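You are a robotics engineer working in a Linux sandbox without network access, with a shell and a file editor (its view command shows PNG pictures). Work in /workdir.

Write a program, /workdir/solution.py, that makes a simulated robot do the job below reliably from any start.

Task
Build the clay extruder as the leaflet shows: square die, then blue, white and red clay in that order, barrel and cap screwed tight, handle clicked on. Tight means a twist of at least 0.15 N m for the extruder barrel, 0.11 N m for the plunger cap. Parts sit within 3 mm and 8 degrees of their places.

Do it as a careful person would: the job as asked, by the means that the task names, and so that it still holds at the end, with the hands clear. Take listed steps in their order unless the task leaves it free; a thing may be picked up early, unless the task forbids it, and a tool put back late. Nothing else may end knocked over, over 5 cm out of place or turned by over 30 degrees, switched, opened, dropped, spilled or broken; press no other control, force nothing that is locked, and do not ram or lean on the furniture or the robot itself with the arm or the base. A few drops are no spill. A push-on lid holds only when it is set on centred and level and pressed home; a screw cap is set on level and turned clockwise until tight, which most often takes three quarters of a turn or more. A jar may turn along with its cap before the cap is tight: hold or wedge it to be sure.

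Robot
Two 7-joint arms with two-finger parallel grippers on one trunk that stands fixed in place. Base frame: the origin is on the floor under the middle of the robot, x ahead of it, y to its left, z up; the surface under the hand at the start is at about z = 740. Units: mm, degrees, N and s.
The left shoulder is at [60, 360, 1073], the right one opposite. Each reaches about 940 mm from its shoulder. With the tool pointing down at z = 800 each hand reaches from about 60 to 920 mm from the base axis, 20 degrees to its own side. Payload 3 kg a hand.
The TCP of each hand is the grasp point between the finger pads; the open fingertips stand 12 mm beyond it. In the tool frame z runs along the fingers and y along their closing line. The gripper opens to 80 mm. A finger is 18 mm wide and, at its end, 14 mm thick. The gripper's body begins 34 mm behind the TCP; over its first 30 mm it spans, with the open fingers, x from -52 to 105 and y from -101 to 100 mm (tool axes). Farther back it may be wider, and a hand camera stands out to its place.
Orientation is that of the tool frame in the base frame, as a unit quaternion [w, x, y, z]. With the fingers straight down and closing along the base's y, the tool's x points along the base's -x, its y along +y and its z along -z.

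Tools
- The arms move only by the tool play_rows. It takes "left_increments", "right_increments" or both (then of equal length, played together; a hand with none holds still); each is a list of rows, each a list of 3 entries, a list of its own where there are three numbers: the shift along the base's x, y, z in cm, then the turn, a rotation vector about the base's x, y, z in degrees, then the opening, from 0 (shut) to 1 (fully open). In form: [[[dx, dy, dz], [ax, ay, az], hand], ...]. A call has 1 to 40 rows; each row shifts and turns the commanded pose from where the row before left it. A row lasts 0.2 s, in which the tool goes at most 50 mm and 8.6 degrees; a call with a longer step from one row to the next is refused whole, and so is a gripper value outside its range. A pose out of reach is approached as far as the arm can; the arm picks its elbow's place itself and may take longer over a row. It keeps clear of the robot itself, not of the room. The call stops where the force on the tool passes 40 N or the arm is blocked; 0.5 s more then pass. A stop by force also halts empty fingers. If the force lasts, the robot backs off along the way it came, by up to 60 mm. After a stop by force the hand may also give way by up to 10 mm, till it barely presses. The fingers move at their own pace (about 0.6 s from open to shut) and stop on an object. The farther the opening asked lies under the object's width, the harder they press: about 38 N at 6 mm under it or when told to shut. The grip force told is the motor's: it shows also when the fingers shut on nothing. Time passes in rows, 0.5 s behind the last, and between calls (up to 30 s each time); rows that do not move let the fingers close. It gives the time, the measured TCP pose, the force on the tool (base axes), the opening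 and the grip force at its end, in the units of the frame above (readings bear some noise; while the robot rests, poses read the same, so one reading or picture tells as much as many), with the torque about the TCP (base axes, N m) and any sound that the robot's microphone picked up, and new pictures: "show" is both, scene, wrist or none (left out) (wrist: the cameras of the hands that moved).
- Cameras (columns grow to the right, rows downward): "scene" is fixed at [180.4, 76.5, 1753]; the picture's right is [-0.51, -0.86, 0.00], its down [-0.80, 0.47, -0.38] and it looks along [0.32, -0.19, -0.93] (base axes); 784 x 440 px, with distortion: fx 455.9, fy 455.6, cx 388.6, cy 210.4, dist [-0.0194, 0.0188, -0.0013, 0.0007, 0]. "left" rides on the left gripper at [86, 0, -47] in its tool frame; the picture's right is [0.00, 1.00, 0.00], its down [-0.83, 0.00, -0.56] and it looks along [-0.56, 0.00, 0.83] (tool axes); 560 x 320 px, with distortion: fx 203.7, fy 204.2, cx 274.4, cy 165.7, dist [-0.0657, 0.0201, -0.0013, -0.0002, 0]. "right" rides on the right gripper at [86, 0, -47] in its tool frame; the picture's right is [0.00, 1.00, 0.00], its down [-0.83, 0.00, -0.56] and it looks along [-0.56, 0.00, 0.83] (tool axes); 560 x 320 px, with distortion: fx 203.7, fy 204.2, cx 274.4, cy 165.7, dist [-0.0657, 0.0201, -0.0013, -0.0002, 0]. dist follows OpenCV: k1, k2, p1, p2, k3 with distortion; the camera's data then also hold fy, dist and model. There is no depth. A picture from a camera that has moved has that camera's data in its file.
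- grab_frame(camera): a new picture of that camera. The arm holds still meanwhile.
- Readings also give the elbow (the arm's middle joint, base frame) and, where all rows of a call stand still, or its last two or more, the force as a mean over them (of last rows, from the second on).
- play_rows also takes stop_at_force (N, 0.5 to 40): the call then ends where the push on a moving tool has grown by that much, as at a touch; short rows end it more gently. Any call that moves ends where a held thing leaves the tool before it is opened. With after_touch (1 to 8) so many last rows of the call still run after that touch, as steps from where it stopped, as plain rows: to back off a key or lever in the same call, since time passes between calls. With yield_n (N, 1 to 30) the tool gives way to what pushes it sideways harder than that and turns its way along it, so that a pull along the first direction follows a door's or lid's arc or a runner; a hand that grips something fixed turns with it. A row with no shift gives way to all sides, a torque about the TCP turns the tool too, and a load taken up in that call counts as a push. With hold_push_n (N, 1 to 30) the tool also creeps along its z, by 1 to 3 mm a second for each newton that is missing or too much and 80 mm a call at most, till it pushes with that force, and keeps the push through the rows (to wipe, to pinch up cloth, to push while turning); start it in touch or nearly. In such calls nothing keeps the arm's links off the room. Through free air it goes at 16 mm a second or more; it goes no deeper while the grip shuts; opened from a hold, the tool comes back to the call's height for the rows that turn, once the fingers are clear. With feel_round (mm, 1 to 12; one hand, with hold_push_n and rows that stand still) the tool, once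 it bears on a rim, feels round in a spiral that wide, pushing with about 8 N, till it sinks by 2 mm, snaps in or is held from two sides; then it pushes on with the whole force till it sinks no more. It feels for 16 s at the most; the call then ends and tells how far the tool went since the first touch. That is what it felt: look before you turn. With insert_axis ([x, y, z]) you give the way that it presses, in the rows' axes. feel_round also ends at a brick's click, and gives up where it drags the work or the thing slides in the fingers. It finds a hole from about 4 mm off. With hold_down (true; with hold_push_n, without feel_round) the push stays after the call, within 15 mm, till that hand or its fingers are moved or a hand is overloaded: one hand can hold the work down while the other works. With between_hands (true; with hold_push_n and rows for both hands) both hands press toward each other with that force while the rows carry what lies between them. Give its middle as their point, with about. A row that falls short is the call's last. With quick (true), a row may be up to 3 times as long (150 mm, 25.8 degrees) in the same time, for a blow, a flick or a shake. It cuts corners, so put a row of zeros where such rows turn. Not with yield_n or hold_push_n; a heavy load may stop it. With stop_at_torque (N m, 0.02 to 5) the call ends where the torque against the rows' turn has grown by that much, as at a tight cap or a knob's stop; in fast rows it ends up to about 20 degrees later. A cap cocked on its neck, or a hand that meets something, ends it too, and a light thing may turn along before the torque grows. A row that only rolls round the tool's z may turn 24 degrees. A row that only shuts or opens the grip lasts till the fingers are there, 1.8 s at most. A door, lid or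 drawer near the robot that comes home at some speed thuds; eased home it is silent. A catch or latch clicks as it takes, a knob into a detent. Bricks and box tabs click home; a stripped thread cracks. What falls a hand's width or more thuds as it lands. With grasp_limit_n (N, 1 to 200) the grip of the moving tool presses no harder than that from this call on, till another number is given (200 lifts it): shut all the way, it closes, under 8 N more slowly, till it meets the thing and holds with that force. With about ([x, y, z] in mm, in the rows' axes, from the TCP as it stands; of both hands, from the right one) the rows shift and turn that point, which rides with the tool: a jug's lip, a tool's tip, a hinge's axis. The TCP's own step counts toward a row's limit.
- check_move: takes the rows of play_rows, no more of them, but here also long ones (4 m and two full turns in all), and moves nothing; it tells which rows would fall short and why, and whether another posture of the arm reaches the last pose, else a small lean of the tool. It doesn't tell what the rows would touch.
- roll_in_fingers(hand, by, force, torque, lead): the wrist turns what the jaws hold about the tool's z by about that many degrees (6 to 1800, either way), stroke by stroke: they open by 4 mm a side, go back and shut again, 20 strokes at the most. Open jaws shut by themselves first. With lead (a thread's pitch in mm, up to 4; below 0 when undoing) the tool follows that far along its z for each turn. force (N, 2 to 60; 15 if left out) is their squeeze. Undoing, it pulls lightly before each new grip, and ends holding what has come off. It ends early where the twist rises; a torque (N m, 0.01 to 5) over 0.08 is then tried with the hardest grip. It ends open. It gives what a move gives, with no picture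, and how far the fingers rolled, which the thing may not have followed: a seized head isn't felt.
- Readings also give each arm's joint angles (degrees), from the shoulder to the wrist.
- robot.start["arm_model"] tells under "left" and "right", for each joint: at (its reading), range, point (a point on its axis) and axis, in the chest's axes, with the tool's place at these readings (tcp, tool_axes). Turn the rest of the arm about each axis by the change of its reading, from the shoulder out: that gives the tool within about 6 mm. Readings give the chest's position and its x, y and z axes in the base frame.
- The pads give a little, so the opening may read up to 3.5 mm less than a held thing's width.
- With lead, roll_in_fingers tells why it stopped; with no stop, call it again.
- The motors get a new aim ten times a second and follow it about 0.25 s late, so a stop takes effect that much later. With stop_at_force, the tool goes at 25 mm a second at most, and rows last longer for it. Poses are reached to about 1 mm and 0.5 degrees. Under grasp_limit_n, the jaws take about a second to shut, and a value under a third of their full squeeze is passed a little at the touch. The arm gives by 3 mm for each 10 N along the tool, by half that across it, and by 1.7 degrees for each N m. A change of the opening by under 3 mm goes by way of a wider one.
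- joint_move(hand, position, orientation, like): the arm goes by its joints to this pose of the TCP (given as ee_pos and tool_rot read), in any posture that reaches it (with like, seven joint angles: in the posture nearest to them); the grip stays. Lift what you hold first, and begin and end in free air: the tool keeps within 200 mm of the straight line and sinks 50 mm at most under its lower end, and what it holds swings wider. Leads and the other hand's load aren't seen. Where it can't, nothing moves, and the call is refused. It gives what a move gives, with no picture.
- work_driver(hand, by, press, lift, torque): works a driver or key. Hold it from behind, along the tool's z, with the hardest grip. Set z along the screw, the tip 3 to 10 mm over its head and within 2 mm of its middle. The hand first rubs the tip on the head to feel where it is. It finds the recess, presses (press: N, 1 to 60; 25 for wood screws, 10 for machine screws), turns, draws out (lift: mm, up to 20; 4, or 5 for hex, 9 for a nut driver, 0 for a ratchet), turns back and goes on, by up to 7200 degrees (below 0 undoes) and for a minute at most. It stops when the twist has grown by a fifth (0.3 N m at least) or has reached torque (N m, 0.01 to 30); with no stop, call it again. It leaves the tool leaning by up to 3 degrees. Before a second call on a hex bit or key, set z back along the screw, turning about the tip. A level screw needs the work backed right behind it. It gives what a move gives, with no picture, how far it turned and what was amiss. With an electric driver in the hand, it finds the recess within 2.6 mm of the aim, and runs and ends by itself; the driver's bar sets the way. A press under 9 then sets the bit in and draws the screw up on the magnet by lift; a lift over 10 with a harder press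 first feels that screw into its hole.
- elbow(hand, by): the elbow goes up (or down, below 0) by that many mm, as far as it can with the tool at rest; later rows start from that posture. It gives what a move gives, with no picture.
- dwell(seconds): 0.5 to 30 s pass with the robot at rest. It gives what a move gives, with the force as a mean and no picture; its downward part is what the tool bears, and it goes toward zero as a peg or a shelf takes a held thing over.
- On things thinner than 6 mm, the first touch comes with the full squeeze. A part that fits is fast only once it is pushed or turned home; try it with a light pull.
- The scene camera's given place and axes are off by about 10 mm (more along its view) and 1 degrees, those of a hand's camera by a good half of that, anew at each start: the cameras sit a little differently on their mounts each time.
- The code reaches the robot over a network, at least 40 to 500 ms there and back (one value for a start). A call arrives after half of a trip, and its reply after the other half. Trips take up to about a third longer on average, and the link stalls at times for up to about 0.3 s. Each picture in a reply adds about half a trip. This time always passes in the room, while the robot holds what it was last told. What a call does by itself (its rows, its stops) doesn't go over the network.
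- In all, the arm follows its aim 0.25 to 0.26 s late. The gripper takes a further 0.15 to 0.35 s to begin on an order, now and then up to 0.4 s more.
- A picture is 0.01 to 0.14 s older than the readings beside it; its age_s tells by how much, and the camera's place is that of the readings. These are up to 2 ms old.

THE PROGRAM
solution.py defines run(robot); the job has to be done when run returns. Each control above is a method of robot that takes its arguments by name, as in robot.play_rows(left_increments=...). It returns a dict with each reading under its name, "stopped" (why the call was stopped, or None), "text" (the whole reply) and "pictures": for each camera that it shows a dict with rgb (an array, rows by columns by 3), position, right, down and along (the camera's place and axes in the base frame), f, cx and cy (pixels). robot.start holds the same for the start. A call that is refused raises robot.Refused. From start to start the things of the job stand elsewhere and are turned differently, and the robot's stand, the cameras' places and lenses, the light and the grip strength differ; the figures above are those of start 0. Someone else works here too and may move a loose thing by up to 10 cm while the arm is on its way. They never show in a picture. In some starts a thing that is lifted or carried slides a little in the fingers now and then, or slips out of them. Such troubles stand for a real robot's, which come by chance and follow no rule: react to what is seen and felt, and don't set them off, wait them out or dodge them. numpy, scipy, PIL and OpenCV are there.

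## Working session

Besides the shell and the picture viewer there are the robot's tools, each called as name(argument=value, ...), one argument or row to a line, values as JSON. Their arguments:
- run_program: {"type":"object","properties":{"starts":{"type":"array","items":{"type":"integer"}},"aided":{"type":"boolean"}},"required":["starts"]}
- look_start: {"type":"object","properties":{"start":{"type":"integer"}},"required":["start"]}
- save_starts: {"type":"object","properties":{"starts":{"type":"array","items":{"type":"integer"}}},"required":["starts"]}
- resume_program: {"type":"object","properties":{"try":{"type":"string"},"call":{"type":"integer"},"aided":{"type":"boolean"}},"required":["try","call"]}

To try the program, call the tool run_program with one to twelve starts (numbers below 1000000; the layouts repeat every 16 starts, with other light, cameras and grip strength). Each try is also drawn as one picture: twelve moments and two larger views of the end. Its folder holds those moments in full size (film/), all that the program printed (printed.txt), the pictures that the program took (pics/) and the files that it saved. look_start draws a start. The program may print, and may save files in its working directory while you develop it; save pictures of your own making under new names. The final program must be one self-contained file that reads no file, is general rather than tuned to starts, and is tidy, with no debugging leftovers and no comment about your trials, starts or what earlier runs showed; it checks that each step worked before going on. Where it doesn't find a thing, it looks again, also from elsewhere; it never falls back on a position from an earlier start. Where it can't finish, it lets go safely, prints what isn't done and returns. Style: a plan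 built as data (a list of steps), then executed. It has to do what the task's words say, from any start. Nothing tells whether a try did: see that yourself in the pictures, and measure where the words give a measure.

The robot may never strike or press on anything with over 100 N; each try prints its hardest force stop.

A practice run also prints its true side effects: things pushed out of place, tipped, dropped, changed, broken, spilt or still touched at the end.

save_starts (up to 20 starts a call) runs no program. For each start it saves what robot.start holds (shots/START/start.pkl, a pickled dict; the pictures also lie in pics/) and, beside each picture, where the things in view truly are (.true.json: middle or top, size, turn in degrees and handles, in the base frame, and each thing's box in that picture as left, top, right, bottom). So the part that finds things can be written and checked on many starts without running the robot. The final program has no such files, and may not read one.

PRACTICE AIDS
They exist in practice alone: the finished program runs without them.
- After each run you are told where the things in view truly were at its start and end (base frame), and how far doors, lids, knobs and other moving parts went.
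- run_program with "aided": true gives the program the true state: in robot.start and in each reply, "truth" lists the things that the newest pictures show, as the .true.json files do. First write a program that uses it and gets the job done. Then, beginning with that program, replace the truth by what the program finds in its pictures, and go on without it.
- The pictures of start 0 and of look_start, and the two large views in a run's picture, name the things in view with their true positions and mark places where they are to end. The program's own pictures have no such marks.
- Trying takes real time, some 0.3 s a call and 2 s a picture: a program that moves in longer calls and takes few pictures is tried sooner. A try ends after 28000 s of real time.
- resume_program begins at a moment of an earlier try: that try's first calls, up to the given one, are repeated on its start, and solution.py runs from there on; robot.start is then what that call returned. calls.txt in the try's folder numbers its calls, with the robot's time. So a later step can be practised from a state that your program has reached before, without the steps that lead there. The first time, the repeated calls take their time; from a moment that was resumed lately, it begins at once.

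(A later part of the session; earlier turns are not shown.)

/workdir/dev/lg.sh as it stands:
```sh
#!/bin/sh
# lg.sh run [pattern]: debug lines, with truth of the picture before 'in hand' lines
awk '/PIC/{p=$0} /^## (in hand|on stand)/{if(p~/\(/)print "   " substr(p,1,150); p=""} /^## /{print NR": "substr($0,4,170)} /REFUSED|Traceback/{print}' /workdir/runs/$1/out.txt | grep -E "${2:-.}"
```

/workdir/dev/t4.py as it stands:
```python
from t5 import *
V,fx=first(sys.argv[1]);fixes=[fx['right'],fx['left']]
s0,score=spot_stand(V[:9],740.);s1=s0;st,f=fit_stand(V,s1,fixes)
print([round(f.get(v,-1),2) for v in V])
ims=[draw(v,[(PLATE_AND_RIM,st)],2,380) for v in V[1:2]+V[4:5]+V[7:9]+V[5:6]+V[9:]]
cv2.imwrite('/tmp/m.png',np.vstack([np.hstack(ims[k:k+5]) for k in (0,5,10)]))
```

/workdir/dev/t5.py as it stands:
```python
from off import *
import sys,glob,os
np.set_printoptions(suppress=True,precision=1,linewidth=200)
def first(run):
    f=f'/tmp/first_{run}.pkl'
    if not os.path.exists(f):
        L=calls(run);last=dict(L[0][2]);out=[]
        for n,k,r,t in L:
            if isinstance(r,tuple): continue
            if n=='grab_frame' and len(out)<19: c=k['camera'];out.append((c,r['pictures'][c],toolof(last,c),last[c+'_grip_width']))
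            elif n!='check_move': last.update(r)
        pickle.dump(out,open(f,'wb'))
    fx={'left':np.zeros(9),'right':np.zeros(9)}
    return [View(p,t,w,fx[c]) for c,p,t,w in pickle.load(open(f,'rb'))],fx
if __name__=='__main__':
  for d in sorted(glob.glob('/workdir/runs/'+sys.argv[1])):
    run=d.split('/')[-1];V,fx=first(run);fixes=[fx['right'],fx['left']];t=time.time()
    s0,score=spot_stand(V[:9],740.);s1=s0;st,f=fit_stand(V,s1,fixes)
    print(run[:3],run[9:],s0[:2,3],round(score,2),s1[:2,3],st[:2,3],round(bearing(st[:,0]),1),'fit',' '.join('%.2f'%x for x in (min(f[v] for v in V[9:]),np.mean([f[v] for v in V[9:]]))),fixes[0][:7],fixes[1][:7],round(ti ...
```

```bash
cd /workdir/dev; python t5.py '029*'; python t4.py 029_start82; for r in 75 82; do ./lg.sh 029_start$r 'stroke|on stand'| cut -c1-150; done
```

```text
029 73 [569. -80.] 0.66 [569. -80.] [559.8 -79.8] 0.1 fit 0.94 0.98 [ 1.5 -7.4  5.9  0.3  0.2 -0.   0.2] [-2.   6.7  8.2 -0.2 -0.3  0.3 -0.5] 3
029 74 [563. -80.] 0.59 [563. -80.] [560.1 -79.6] 0.1 fit 0.94 0.99 [-0.9 -4.6 -2.   0.   0.1  0.5  0. ] [ 5.4  5.  16.6 -0.3  0.4  0.1 -0.3] 3
029 75 [ 653. -131.] 0.71 [ 653. -131.] [ 659.5 -129.6] 0.0 fit 0.93 0.98 [ 1.2  2.7  9.9 -0.4  0.1 -0.  -0.6] [-0.8  2.7 13.5 -0.  -0.1  0.4 -0.7] 4
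029 82 [269. 511.] 0.57 [269. 511.] [311.4 516.2] -0.9 fit 0.00 0.05 [-1.4  5.3 -7.  -0.1 -0.5  0.3 -0. ] [15.8  1.5 -3.3  1.4 -1.2  0.8  0. ] 3
[-1, -1, -1, -1, -1, -1, -1, -1, np.float64(0.23), np.float64(0.1), np.float64(0.0), np.float64(0.07), np.float64(0.1), np.float64(0.07), np.float64(0.04), np.float64(0.0), np.float64(0.04), np.float64(0.03), np.float64(0.03)]
121: on stand barrel [ 0.3 -0.4  2.3] tilt 0.3 yaw -7.9 0.92
129: stroke barrel  878.7 [-0.07  0.02  0.01] [-0.6  0.5  7.2] [ 42.7 -23.6  70.1]
146: stroke barrel  878.5 [-0.03  0.11 -0.06] [ 4.6 -0.4  6.9] [ 42.4 -23.1  70.4]
155: stroke barrel  878.3 [-0.01  0.18  0.01] [ 4.9 -0.8  5.4] [ 41.9 -22.7  70.5]
164: stroke barrel  878.1 [-0.07  0.16 -0.01] [6.5 1.  7.3] [ 41.9 -22.7  70.6]
178: stroke barrel  878.4 [-0.02  0.14  0.05] [ 6.2 -1.6  5.1] [ 41.4 -22.1  70.5]
187: stroke barrel  878.8 [-0.02  0.1   0.01] [5.8 1.1 4.8] [ 42.9 -23.7  70.7]
196: stroke barrel  878.4 [-0.03  0.14  0.04] [1.7 1.  5.3] [ 42.1 -23.   70.1]
206: stroke barrel stopped in row 8  878.7 [-0.01  0.04 -0.09] [ 1.  -0.6  0.2] [ 25.5  -4.8 -29.2]
213: on stand barrel [-0.  -0.5 -0.4] tilt 0.2 yaw 3.3 0.92
377: on stand cap [ 0.3 -0.   4. ] tilt 0.3 yaw 5.1 0.86
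385: stroke cap  957.1 [-0.05  0.08 -0.06] [-0.5 -0.7  6. ] [ 38.7 -19.5  75. ]
394: stroke cap  958.1 [-0.08  0.15 -0.07] [5.1 1.2 4.9] [ 38.5 -19.5  74.5]
403: stroke cap  958.0 [-0.06  0.09  0.  ] [-0.4 -0.7  5.5] [ 39.  -19.9  74.8]
412: stroke cap  957.9 [-0.02  0.1  -0.01] [ 0.4 -2.6  5.3] [ 38.6 -19.6  74.4]
421: stroke cap  958.1 [-0.09 -0.11 -0.03] [3.7 0.7 6.6] [ 38.5 -19.5  74.4]
430: stroke cap  958.1 [-0.05  0.15  0.01] [4.3 0.4 5.6] [ 39.  -19.9  74.7]
439: stroke cap  957.4 [-0.12  0.17 -0.01] [2.9 1.1 6.5] [ 39.2 -20.2  74.6]
448: stroke cap stopped in row 4  958.1 [ 0.    0.   -0.06] [-0.5 -0.6  0.8] [ 23.1  -2.3 -51.3]
455: on stand cap [ 0.2  0.  -0.5] tilt 0.2 yaw 5.6 0.86
466: stroke cap stopped in row 12 896.4 [-0.02  0.08 -0.04] [ 0.  -1.1 -0.3] [ 9.9  0.2 49.8]
509: on stand handle [ 0.3 -0.  -1.8] tilt 1.0 yaw 0.0 0.98
405: on stand barrel [ 0.6 -2.5  2.8] tilt 0.4 yaw 1.9 0.85
417: stroke barrel  879.3 [-0.01  0.    0.03] [-4.9  1.1  3.5] [ 44.  -22.8  76.7]
431: stroke barrel  878.9 [-0.03  0.08  0.  ] [-0.9 -1.4  6.1] [ 44.4 -23.4  76.4]
442: stroke barrel  879.1 [-0.05  0.03  0.  ] [-3.7 -1.5  5.4] [ 43.3 -22.1  77.1]
455: stroke barrel  879.2 [-0.08  0.06 -0.02] [-4.3 -1.   6.8] [ 43.8 -22.6  76.9]
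465: stroke barrel  878.7 [-0.01  0.05  0.04] [-2.1  0.3  5.2] [ 44.2 -23.1  76.8]
474: stroke barrel  879.7 [ 0.01  0.06 -0.01] [-3.2 -0.4  4.7] [ 44.2 -23.1  76.7]
483: stroke barrel  878.6 [-0.03  0.04  0.06] [-1.1 -1.3  6.9] [ 43.5 -22.1  77.1]
493: stroke barrel stopped in row 8  879.9 [ 0.09  0.07 -0.06] [1.4 1.5 0. ] [ 30.4  -4.5 -24.7]
500: on stand barrel [ 0.6 -2.2 -1.3] tilt 0.1 yaw 2.4 0.84
666: on stand cap [ 0.2 -0.4  4.2] tilt 0.7 yaw -2.0 0.76
675: stroke cap  958.2 [-0.07  0.06 -0.02] [-0.7 -0.4  5.1] [ 43.2 -22.2  78.5]
688: stroke cap  958.8 [-0.04  0.06  0.  ] [-3.1  1.6  6.4] [ 43.4 -22.7  78.7]
697: stroke cap  958.5 [ 0.    0.03 -0.01] [-3.3 -0.2  6.7] [ 42.2 -21.   79.1]
706: stroke cap  958.5 [-0.07  0.03  0.02] [-1.  -0.8  4.5] [ 43.1 -22.2  78.9]
717: stroke cap  958.9 [-0.03  0.12  0.02] [-5.1 -2.1  7.6] [ 43.1 -22.3  78.3]
726: stroke cap  958.1 [0.   0.02 0.01] [-4.  -1.2  5.1] [ 43.5 -22.7  78.5]
737: stroke cap  958.1 [-0.05 -0.05  0.01] [0.3 0.8 7. ] [ 42.2 -21.   79.4]
752: stroke cap stopped in row 5  958.2 [ 0.02  0.01 -0.05] [-0.9  0.1  1.1] [ 29.2  -3.  -36.1]
759: on stand cap [ 0.2 -0.6 -0.3] tilt 0.4 yaw 1.6 0.82
773: stroke cap stopped in row 14 896.9 [ 0.02 -0.01 -0.06] [ 0.1 -1.3 -0.8] [ 36.6  -0.3 -62.6]
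818: on stand handle [ 0.1 -0.3 -0.8] tilt 0.3 yaw 0.5 0.72
```

View /tmp/m.png

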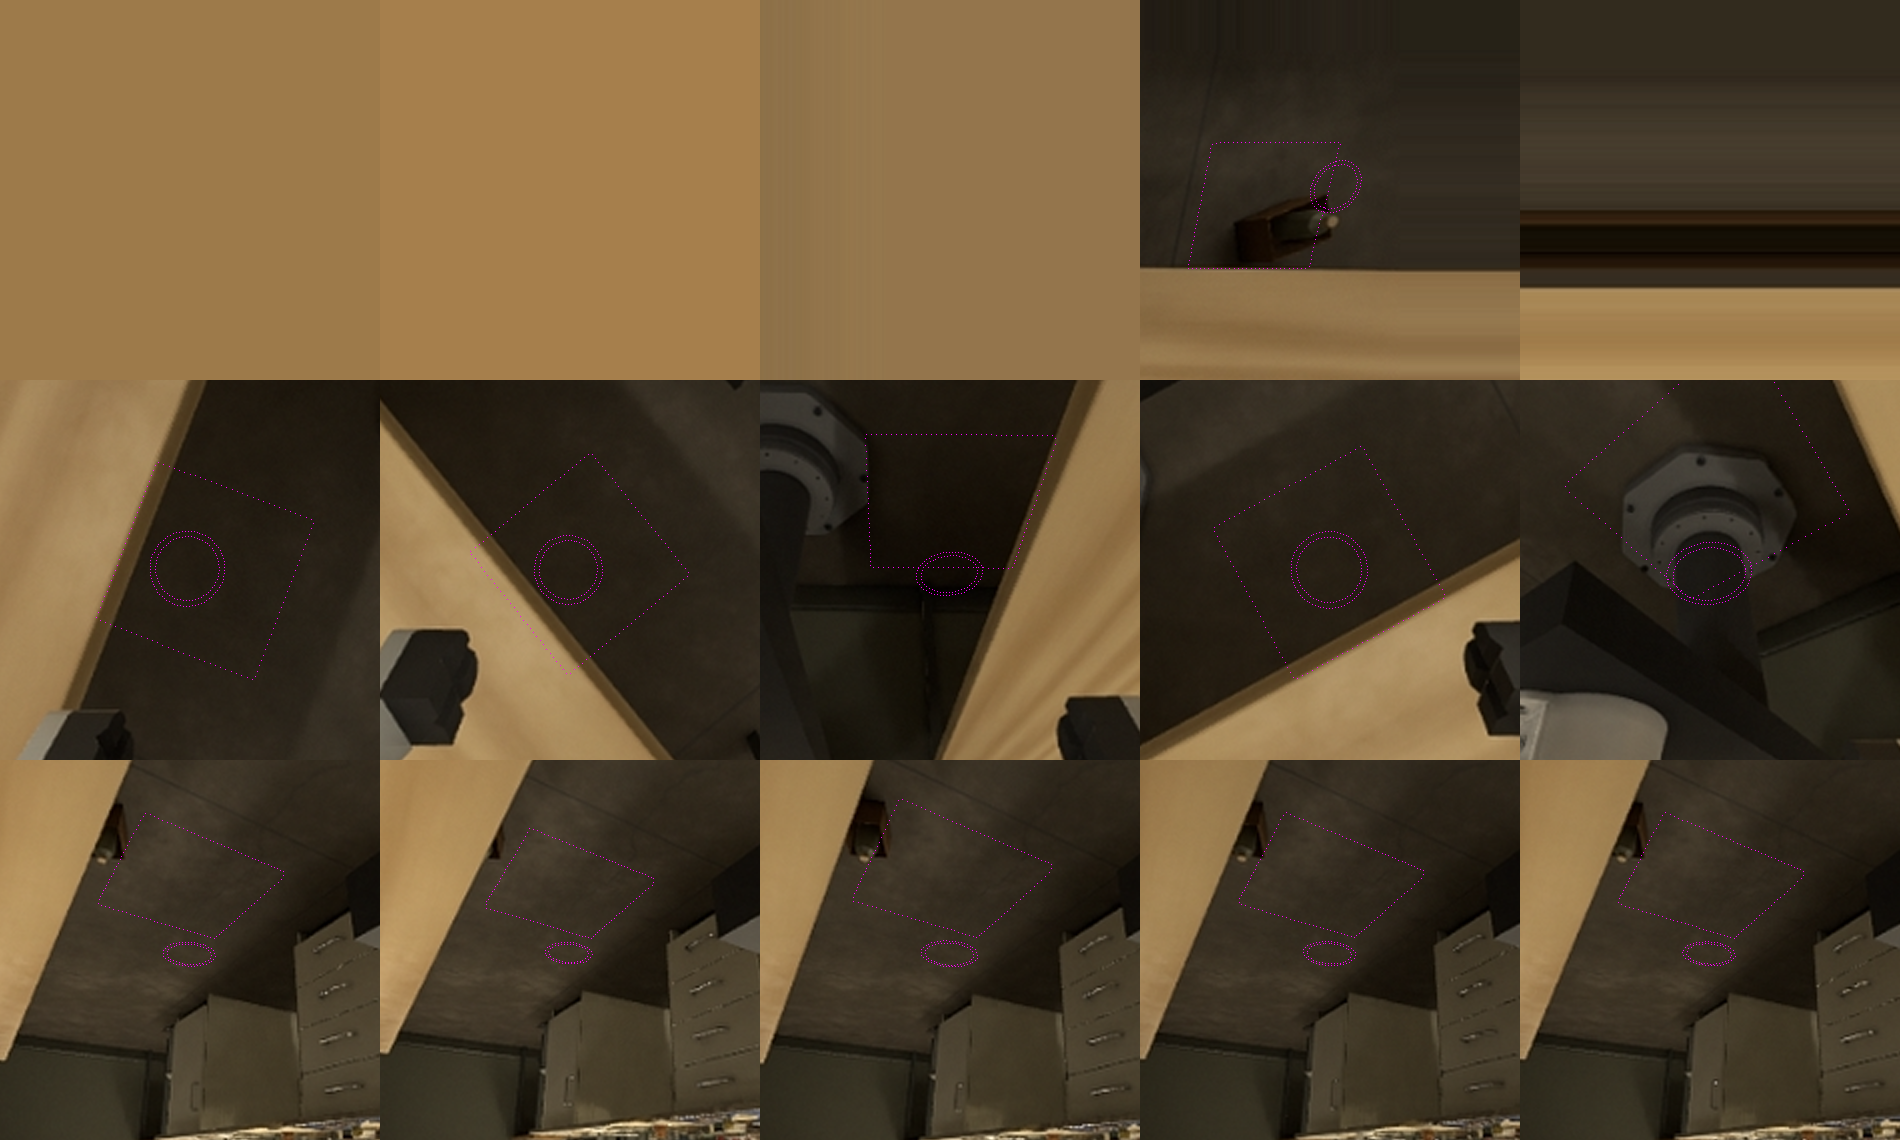

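```bash
cd /workdir; ls; wc -l src/*; ls runs | tail -20
```

```text
dev
mont.py
pics
runs
shots
solution.py
src
start0
  145 src/a_geometry.py
   86 src/b_things.py
  231 src/c_sight.py
  220 src/d_find.py
  296 src/e_motion.py
  227 src/f_cell.py
  228 src/g_handle.py
  176 src/h_steps.py
   55 src/z_run.py
 1664 total
027_start64
027_start65
027_start66
027_start67
027_start68
027_start69
027_start70
027_start71
028_start72
028_start73
028_start74
028_start75
028_start76
028_start77
028_start78
028_start79
029_start73
029_start74
029_start75
029_start82
```

```bash
cd /workdir; cat src/a_geometry.py src/b_things.py src/c_sight.py
```

```text
"""Builds the clay extruder: square die, barrel, blue, white and red clay, cap, handle.

Lengths are in mm, angles in degrees. A pose is a 4 x 4 matrix; a part's own frame has its
origin in the middle of its foot and z along its axis.
"""
from collections.abc import Callable
from contextlib import suppress
from dataclasses import dataclass
from functools import partial
from itertools import product

import cv2
import numpy as np
from numpy.linalg import inv, norm
from scipy.optimize import least_squares
from scipy.spatial import ConvexHull, cKDTree
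from scipy.spatial.transform import Rotation

# ---------------------------------------------------------------------------- geometry

X, Y, Z = np.eye(3)
DOWN = np.diag([-1.0, 1.0, -1.0, 1.0])


class Failed(Exception):
    """A step did not work and may be tried again."""


class NoWay(Failed):
    """No free way leads to a pose."""


def pose(shift=(0, 0, 0), turn=(0, 0, 0)):
    result = np.eye(4)
    result[:3, :3] = cv2.Rodrigues(np.radians(np.asarray(turn, float)))[0]
    result[:3, 3] = shift
    return result


def spin(angle):
    return pose(turn=angle * Z)


def raised(place, height):
    return pose(height * Z) @ place


def facing(yaw, pitch=0):
    """The tool pointing down, its camera on the side of -x at yaw 0, and pitched camera down."""
    return spin(yaw) @ pose(turn=-pitch * Y) @ DOWN


def apply(place, points):
    return np.asarray(points, float) @ place[:3, :3].T + place[:3, 3]


def nudged(place, shift=(0, 0, 0), turn=(0, 0, 0), pivot=(0, 0, 0)):
    """The pose turned about one of its own points and shifted, both in the outer axes."""
    middle = apply(place, pivot)
    return pose(middle + shift, turn) @ pose(-middle) @ place


def turn_between(start, end):
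    return Rotation.from_matrix(end[:3, :3] @ start[:3, :3].T).as_rotvec(degrees=True)


def swing(start, end):
    """The shortest turn that takes one unit vector to another."""
    axis = np.cross(start, end)
    return axis / max(norm(axis), 1e-9) * np.degrees(np.arctan2(norm(axis), start @ end))


def tilt(place):
    return np.degrees(np.arccos(np.clip(place[2, 2], -1, 1)))


def unit(vector):
    return vector / norm(vector)


def bearing(vector):
    return np.degrees(np.arctan2(vector[1], vector[0]))


def wrapped(angle, period=360):
    return (angle + period / 2) % period - period / 2


def ramp(value, zero, one):
    return np.clip((value - zero) / (one - zero), 0, 1)


def circle(radius, height, count=48):
    angles = np.arange(count) * 2 * np.pi / count
    return np.c_[radius * np.cos(angles), radius * np.sin(angles), np.full(count, float(height))]


def lattice(xs, ys, zs, pitch=1e9):
    """Points on a box's faces, at most a pitch apart."""
    axes = [np.linspace(a, b, int(np.ceil(abs(b - a) / pitch)) + 1) for a, b in (xs, ys, zs)]
    points = np.array(list(product(*axes)))
    return points[((points == points.min(0)) | (points == points.max(0))).any(1)]


class Piece:
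    """A convex piece of a thing. A flat one is a mere mark: it has edges and hides nothing."""

    def __init__(self, corners, colour=None):
        self.corners, self.colour = corners, colour
        self.flat = np.linalg.matrix_rank(corners - corners[0], 1e-6) < 3
        if not self.flat:
            self.planes = np.unique(ConvexHull(corners).equations.round(6), axis=0)

    def holds(self, points):
        return (points @ self.planes[:, :3].T + self.planes[:, 3] <= 0).all(-1)

    def cuts(self, eye, points, margin=0.0, until=1.0):
        """Which of the lines of sight from the eye to the points pass through the piece."""
        rate = (points - eye) @ self.planes[:, :3].T
        reached = (margin - self.planes[:, :3] @ eye - self.planes[:, 3]) / np.where(rate == 0, 1e-9, rate)
        enters = np.where(rate < 0, reached, 0).max(1)
        return enters < np.minimum(np.where(rate >= 0, reached, np.inf).min(1), until)


def cylinder(radius, foot, top, colour=None, bevel=0.0, place=np.eye(4)):
    rings = [(radius - bevel, foot), (radius, foot + bevel), (radius, top - bevel), (radius - bevel, top)]
    return Piece(apply(place, np.vstack([circle(*ring) for ring in sorted(set(rings))])), colour)


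def block(xs, ys, zs, colour=None):
    return Piece(lattice(xs, ys, zs), colour)


def disc(radius, height, colour=None):
    return Piece(circle(radius, height), colour)


def finger(opening, sign):
    """The pad and the shank of one finger, in the tool's frame."""
    def across(near, far):
        return sign * (opening / 2 + near), sign * (opening / 2 + far)
    shank = np.vstack([lattice((-9, 9), across(3, 16), (-6, -6)), lattice((-11, 11), across(8, 30), (-45, -25))])
    return [block((-9, 9), across(0, 14), (-6, 12)), Piece(shank)]


# ---------------------------------------------------------------------------- the things

LYING = pose(turn=90 * Y)
FLIPPED = pose(turn=179.9 * X)
YAW_STEP = 15
YAWS = np.arange(0, 360, YAW_STEP)


@dataclass(frozen=True, eq=False)
class Grip:
    """A way to hold a part. The hand may turn to the rolls about the z of the pads' frame, and pitch."""
    pads: np.ndarray       # the frame of the pads' middle in the part's
    width: float
    rolls: tuple = tuple(YAWS)
    max_pitch: float = 45
    cost: float = 0

    def tool(self, roll, pitch):
        return self.pads @ facing(roll, pitch) @ pose(-3 * Z)


@dataclass(frozen=True, eq=False)
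class Part:
    name: str
    length: float
    pieces: list
    stances: list          # how it may rest, lying last: (pose over the table, yaw after which it looks the same)
    grips: list
    period: float = 0      # yaw after which it looks the same; 0 for a round part
    two_ended: bool = False
    squeeze: float = 200

    @property
    def solid(self):
        return [piece for piece in self.pieces if not piece.flat]

    @property
    def corners(self):
        return np.vstack([piece.corners for piece in self.solid])

    @property
    def middle(self):
        return self.length / 2 * Z


def slug(colour):
    as_it_lies = Grip(pose((-3, 0, 10), -90 * Y), 19.5, (0, 90, 180, 270), 30)
    return Part(colour + ' clay', 20, [cylinder(9.4, 0, 19.7, colour, 1.4), disc(9.45, 1.4), disc(9.45, 18.3)],
                [(pose(), 0), (pose(6 * Z), 0), (pose((-10, 0, 9.5)) @ LYING, 180)],
                [Grip(pose(18 * Z), 19), Grip(pose(22 * Z), 19, max_pitch=30, cost=3), as_it_lies],
                two_ended=True, squeeze=25)


SQUARE_HOLE = block((-3.7, 3.7), (-3.7, 3.7), (5.6, 5.6))
DIE = Part('square die', 6, [cylinder(12.4, 0, 5.6, 'brass', 0.2), disc(12.3, 5.6), SQUARE_HOLE],
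           [(pose(18 * Z), 0), (pose(), 0)],
           [Grip(pose(8.5 * Z), 25, max_pitch=30), Grip(pose(11 * Z), 25, max_pitch=30, cost=1)],
           period=90, two_ended=True)
BARREL = Part('barrel', 105, [cylinder(12.8, 0, 104.7, 'green', 0.5)],
              [(pose(10 * Z), 0), (pose((-52, 0, 13)) @ LYING, 180)],
              [Grip(pose(93 * Z), 26, max_pitch=90), Grip(pose(12 * Z) @ FLIPPED, 26, max_pitch=60)])
BLUE, WHITE, RED = slug('blue'), slug('white'), slug('red')
CAP = Part('cap', 83, [cylinder(17.9, 0, 18.6, 'teal', 1), cylinder(5.4, 18.6, 69.6, 'steel'),
                       cylinder(7.8, 69.6, 73.8, 'steel'), cylinder(3.4, 73.8, 82, 'steel')],
           [(pose(), 0), (pose((-10, 0, 19), 99 * Y), 360)], [Grip(pose(54 * Z), 10.5, max_pitch=97.5)])
HANDLE = Part('handle', 20,
              [cylinder(9.7, 0, 19.2, 'black', 1), cylinder(5.6, -34.6, 34.6, 'black', 2, pose(13.6 * Z) @ LYING)],
              [(pose(), 180)],
              [Grip(pose(15 * Z), 20, (0, 180), 15), Grip(pose(15 * Z), 20, (15, 165, 195, 345), 15, cost=2),
               Grip(pose(17 * Z), 70, (90, 270), cost=2.5)], period=180)
PARTS = [DIE, BARREL, BLUE, WHITE, RED, CAP, HANDLE]

# The stand's frame lies on the table under its cup, with x toward the post.
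PLATE = block((-44.6, 54.6), (-49.6, 49.6), (1, 6.4), 'dark')
RIM_HEIGHT = 56.0
PLATE_AND_RIM = [PLATE, disc(17.45, RIM_HEIGHT), disc(14.84, RIM_HEIGHT)]
STAND_BODY = [cylinder(22, 33, 47), cylinder(17.4, 47, RIM_HEIGHT - 0.2), block((22, 46), (-13, 13), (6, 53))]

TILE = [block((-37.5, 37.5), (-95, 95), (0, 6))]
BOARD_PEGS = {DIE: np.array([-40, 57, 18]), BARREL: np.array([40, -30, 10])}
BOARD = [block((-75, 75), (-85, 85), (0, 10)), cylinder(10, 10, 30, place=pose((40, -30, 0))),
         *[cylinder(radius, 10, top, place=pose((-40, y, 0))) for y, radius, top in ((57, 6, 18), (0, 13, 24), (-57, 13, 24))]]
LEAFLET = [Piece(np.array([(0.58 * up, side, up) for up in (1.0, 265.0) for side in (-210, 210)]))]
GROUNDS = np.array([0, 6, 10, 18])  # heights of the table, the tile or plate, the board and its pegs


# ---------------------------------------------------------------------------- seeing

def neutral(a, b):
    return ramp(a, -0.48, -0.36) * ramp(a, 0.06, -0.03) * ramp(b, 0.06, 0.16) * ramp(b, 0.65, 0.5)


# How well a pixel fits a colour, from its log lightness, red/green and blue/green against the wood's.
COLOURS = {
    'wood': lambda l, a, b: ramp(abs(a - 0.02), 0.22, 0.13) * ramp(b, 0.2, 0.11) * ramp(b, -0.4, -0.25),
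    'blue': lambda l, a, b: ramp(b, 0.45, 0.7) * ramp(a, -0.1, -0.3) * ramp(a + b, -0.05, 0.12),
    'red': lambda l, a, b: ramp(a, 0.3, 0.6),
    'teal': lambda l, a, b: ramp(a, -0.4, -0.75) * ramp(b, 0.02, 0.14) * ramp(b, 0.65, 0.45),
    'green': lambda l, a, b: ramp(a, -0.3, -0.65) * ramp(b, 0.24, 0.1) * ramp(b, -0.4, -0.22),
    'brass': lambda l, a, b: ramp(b, -0.14, -0.36) * ramp(a, -0.3, -0.15) * ramp(a, 0.45, 0.3),
    'white': lambda l, a, b: neutral(a, b) * ramp(l, -0.6, 0.5),
    'black': lambda l, a, b: neutral(a, np.maximum(b, 0.16)) * ramp(l, -0.35, -0.8),
    'dark': lambda l, a, b: neutral(a, b) * ramp(l, 0.1, -0.2),
    'steel': lambda l, a, b: neutral(a, b),
    'paper': lambda l, a, b: neutral(a, b) * ramp(l, -0.6, -0.3),
}


class View:
    """One picture of a hand's camera, undistorted.

    fix, shared by all pictures of that camera, corrects its given place (3), axes (3),
    focal length in percent (1) and centre (2).
    """

    def __init__(self, picture, tool, opening, fix):
        self.tool, self.fix = tool, fix
        self.given = np.eye(4)
        self.given[:3] = np.transpose([picture[key] for key in ('right', 'down', 'along', 'position')])
        self.focal = np.array([picture['f'], picture.get('fy', picture['f'])])
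        self.centre = np.array([picture['cx'], picture['cy']])
        lens = np.array([[self.focal[0], 0, self.centre[0]], [0, self.focal[1], self.centre[1]], [0, 0, 1]])
        rgb = np.asarray(picture['rgb'], np.float32)
        self.size = rgb.shape[1::-1]
        source = cv2.initUndistortRectifyMap(lens, np.asarray(picture['dist'], float), None, lens,
                                             self.size, cv2.CV_32FC1)
        self.rgb = cv2.remap(rgb, *source, cv2.INTER_LANCZOS4, borderMode=cv2.BORDER_REPLICATE).clip(0, 255)
        self.lab = cv2.GaussianBlur(cv2.cvtColor(self.rgb / 255, cv2.COLOR_RGB2Lab), (0, 0), 0.6)
        self.fingers = finger(opening + 1, 1) + finger(opening + 1, -1)
        self.free = np.zeros(rgb.shape[:2], np.float32)
        self.free[2:-2, 2:-2] = 1
        for piece in self.fingers:
            corners = cv2.convexHull(self.project(apply(tool, piece.corners)).round().astype(np.int32))
            cv2.fillConvexPoly(self.free, corners, 0)
            cv2.polylines(self.free, [corners], True, 0, 9)
        r, g, b = np.moveaxis(np.log(cv2.GaussianBlur(self.rgb, (0, 0), 0.8) + 6), -1, 0)
        tones = np.stack([(r + g + b) / 3, r - g, b - g], -1)
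        wood = (abs(tones[..., 1] - 0.22) < 0.2) & (abs(tones[..., 2] + 0.48) < 0.24)
        self.tones = tones - np.median(tones[wood] if wood.sum() > 500 else tones.reshape(-1, 3), axis=0)

    def frame(self, fix=None):
        fix = self.fix if fix is None else fix
        return self.given @ pose(fix[:3], fix[3:6])

    @property
    def eye(self):
        return self.frame()[:3, 3]

    def matrix(self, fix=None):
        fix = self.fix if fix is None else fix
        lens = np.eye(3)
        lens[[0, 1], [0, 1]] = self.focal * (1 + fix[6] / 100)
        lens[:2, 2] = self.centre + fix[7:9]
        return lens @ inv(self.frame(fix))[:3]

    def project(self, points, fix=None):
        matrix = self.matrix(fix)
        scaled = points @ matrix[:, :3].T + matrix[:, 3]
        return scaled[..., :2] / np.maximum(scaled[..., 2:], 1.0)

    def inside(self, pixels, border=4):
        return ((pixels > border) & (pixels < np.subtract(self.size, border + 1))).all(-1)

    def likeness(self, colour):
        return COLOURS[colour](*np.moveaxis(self.tones, -1, 0)).astype(np.float32)


def sample(image, pixels):
    pixels = np.atleast_2d(pixels).astype(np.float32)
    shaped = pixels if pixels.ndim == 3 else pixels[None]
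    values = cv2.remap(image, shaped[..., 0], shaped[..., 1], cv2.INTER_CUBIC, borderMode=cv2.BORDER_REPLICATE)
    return values if pixels.ndim == 3 else values[0]


class Chart:
    """A square grid over the table; its arrays are indexed by y, then x."""

    def __init__(self, low, high, pitch):
        self.low, self.pitch = np.array(low, float), pitch
        self.size = tuple(int(n) for n in np.ceil((np.array(high) - self.low) / pitch))

    def cells(self, points):
        return np.rint((points[..., :2] - self.low) / self.pitch).astype(np.int32)

    def point(self, column, row):
        return self.low + self.pitch * np.array([column, row])

    def read(self, array, points):
        cells = self.cells(points)
        return array[cells[..., 1].clip(0, self.size[1] - 1), cells[..., 0].clip(0, self.size[0] - 1)]

    def layer(self, views, images, height):
        """The mean of what the views show on a level plane, and how much of it they see."""
        plane = np.array([[self.pitch, 0, self.low[0]], [0, self.pitch, self.low[1]], [0, 0, height], [0, 0, 1]])
        columns, rows = np.arange(self.size[0])[None], np.arange(self.size[1])[:, None]
        total = np.zeros(self.size[::-1] + (2,), np.float32)
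        for view, image in zip(views, images):
            warp = view.matrix() @ plane
            seen = cv2.warpPerspective(np.dstack([image * view.free, view.free]), warp, self.size,
                                       flags=cv2.INTER_LINEAR | cv2.WARP_INVERSE_MAP)
            depth = warp[2, 0] * columns + warp[2, 1] * rows + warp[2, 2]
            x, y, z = view.eye - (*self.low, height)
            squared = (columns * self.pitch - x) ** 2 + (rows * self.pitch - y) ** 2 + z * z
            total += seen * ((depth > 20) * np.minimum(300 ** 2 / squared, 1.0))[..., None].astype(np.float32)
        return total[..., 0] / (total[..., 1] + 0.02), total[..., 1]


def matches(views, chart, template, yaws, count, spacing=20):
    """Best (score, x, y, yaw) of a template: a list of (colour, weight, points on one level)."""
    layers = {}
    for colour, _, points in template:
        if (colour, points[0, 2]) not in layers:
            images = [view.likeness(colour) for view in views]
            layers[colour, points[0, 2]] = chart.layer(views, images, points[0, 2])[0]
    half = int(max(norm(points[:, :2], axis=1).max() for _, _, points in template) / chart.pitch) + 2
    scores = []
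    for yaw in yaws:
        kernels = {key: np.zeros((2 * half + 1,) * 2, np.float32) for key in layers}
        for colour, weight, points in template:
            cells = np.rint(apply(spin(yaw), points) / chart.pitch).astype(int) + half
            np.add.at(kernels[colour, points[0, 2]], (cells[:, 1], cells[:, 0]), weight / len(points))
        scores.append(sum(cv2.filter2D(layers[key], -1, kernels[key], borderType=cv2.BORDER_CONSTANT)
                          for key in layers))
    best, which, found = np.max(scores, 0), np.argmax(scores, 0), []
    for _ in range(count):
        _, score, _, (column, row) = cv2.minMaxLoc(best)
        found.append((score, *chart.point(column, row), yaws[which[row, column]]))
        cv2.circle(best, (column, row), int(spacing / chart.pitch), -9, -1)
    return found


def outline(pieces, place, view, blockers=()):
    """A thing's visible edges: points in its own frame, outward normals in the picture, piece numbers.

    blockers are (pieces, pose) of whatever else may stand in the way.
    """
    eye, found = apply(inv(place), view.eye), []
    for number, piece in enumerate(pieces):
        pixels = view.project(apply(place, piece.corners))
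        if abs(pixels).max() > 3000:
            continue
        order = cv2.convexHull(pixels.astype(np.float32), returnPoints=False)[:, 0]
        order = np.r_[order, order[0]]
        sides = np.diff(pixels[order], axis=0)
        lengths = np.r_[0, np.cumsum(norm(sides, axis=1))]
        count = int(np.clip(lengths[-1] / 1.5, 16, 120))
        along = (np.arange(count) + 0.5) * lengths[-1] / count
        points = np.transpose([np.interp(along, lengths, piece.corners[order, k]) for k in range(3)])
        normals = sides[np.searchsorted(lengths, along) - 1] @ [[0, -1], [1, 0]]
        normals /= norm(normals, axis=1)[:, None] + 1e-9
        spots = view.project(apply(place, points))
        normals *= np.sign(((spots - pixels.mean(0)) * normals).sum())
        keep = view.inside(spots)
        for other in pieces:
            if other is not piece and not other.flat:
                blends = not piece.flat and piece.colour is not None and other.colour == piece.colour
                keep &= ~other.cuts(eye, points, -0.3, 9 if blends else 1)
        for others, where in [(view.fingers, view.tool), *blockers]:
            back = inv(where)
            for other in others:
                if not other.flat:
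                    keep &= ~other.cuts(apply(back, view.eye), apply(back @ place, points), 0.5)
        found.append((points[keep], normals[keep], np.full(keep.sum(), number)))
    if not found:
        return np.zeros((0, 3)), np.zeros((0, 2)), np.zeros(0, int)
    return tuple(np.concatenate(column) for column in zip(*found))


def nearest_edges(view, pixels, normals, reach):
    """How far along each normal the clearest edge lies, and whether there is one."""
    steps = np.arange(-reach - 0.75, reach + 0.76, 0.25)
    profile = sample(view.lab, pixels[:, None] + steps[:, None] * normals[:, None])
    slope = norm((profile[:, 4:] - profile[:, :-4]) * (1, 1.5, 1.5), axis=2)
    steps = steps[2:-2]
    peaks = (slope[:, 1:-1] >= slope[:, :-2]) & (slope[:, 1:-1] > slope[:, 2:])
    best = (peaks * slope[:, 1:-1] * np.exp(-0.5 * (steps[1:-1] / reach) ** 2)).argmax(1) + 1
    rows = np.arange(len(best))
    before, at, after = (slope[rows, best + k] for k in (-1, 0, 1))
    offset = steps[best] + 0.125 * np.clip((before - after) / (before - 2 * at + after - 1e-9), -1, 1)
    return offset, peaks[rows, best - 1] * ramp(at, 1.5, 4.0)


def fit_edges(pieces, views, model, start, spread, reaches, blockers=(), usual=None):
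    """Adjusts numbers till a thing's edges lie on those in the pictures.

    model(numbers, view) gives the thing's pose and the camera's fix; spread tells how far each
    number may stray from its usual value, or else from its start.
    Gives the numbers and, view by view, which edge points fit.
    """
    numbers = np.array(start, float)
    usual = numbers if usual is None else usual

    def measure(reach):
        measured = []
        for view in views:
            place, fix = model(numbers, view)
            points, normals, _ = outline(pieces, place, view, blockers)
            if len(points) > 5:
                pixels = view.project(apply(place, points), fix)
                offset, weight = nearest_edges(view, pixels, normals, reach)
                measured.append((view, points, normals, (pixels * normals).sum(1) + offset, weight, offset))
        return measured

    def errors(values):
        result = [0.3 * (values - usual) / spread]
        for view, points, normals, targets, weight, _ in edges:
            place, fix = model(values, view)
            error = (view.project(apply(place, points), fix) * normals).sum(1) - targets
            result.append(weight * soft * np.sign(error) * np.sqrt(np.log1p((error / soft) ** 2)))
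        return np.concatenate(result)

    for reach in reaches:
        edges, soft = measure(reach), reach / 3
        numbers = least_squares(errors, numbers, x_scale=spread, max_nfev=12).x
    return numbers, {view: weight * ramp(abs(offset), 1.0, 0.5) for view, *_, weight, offset in measure(1.5)}
```

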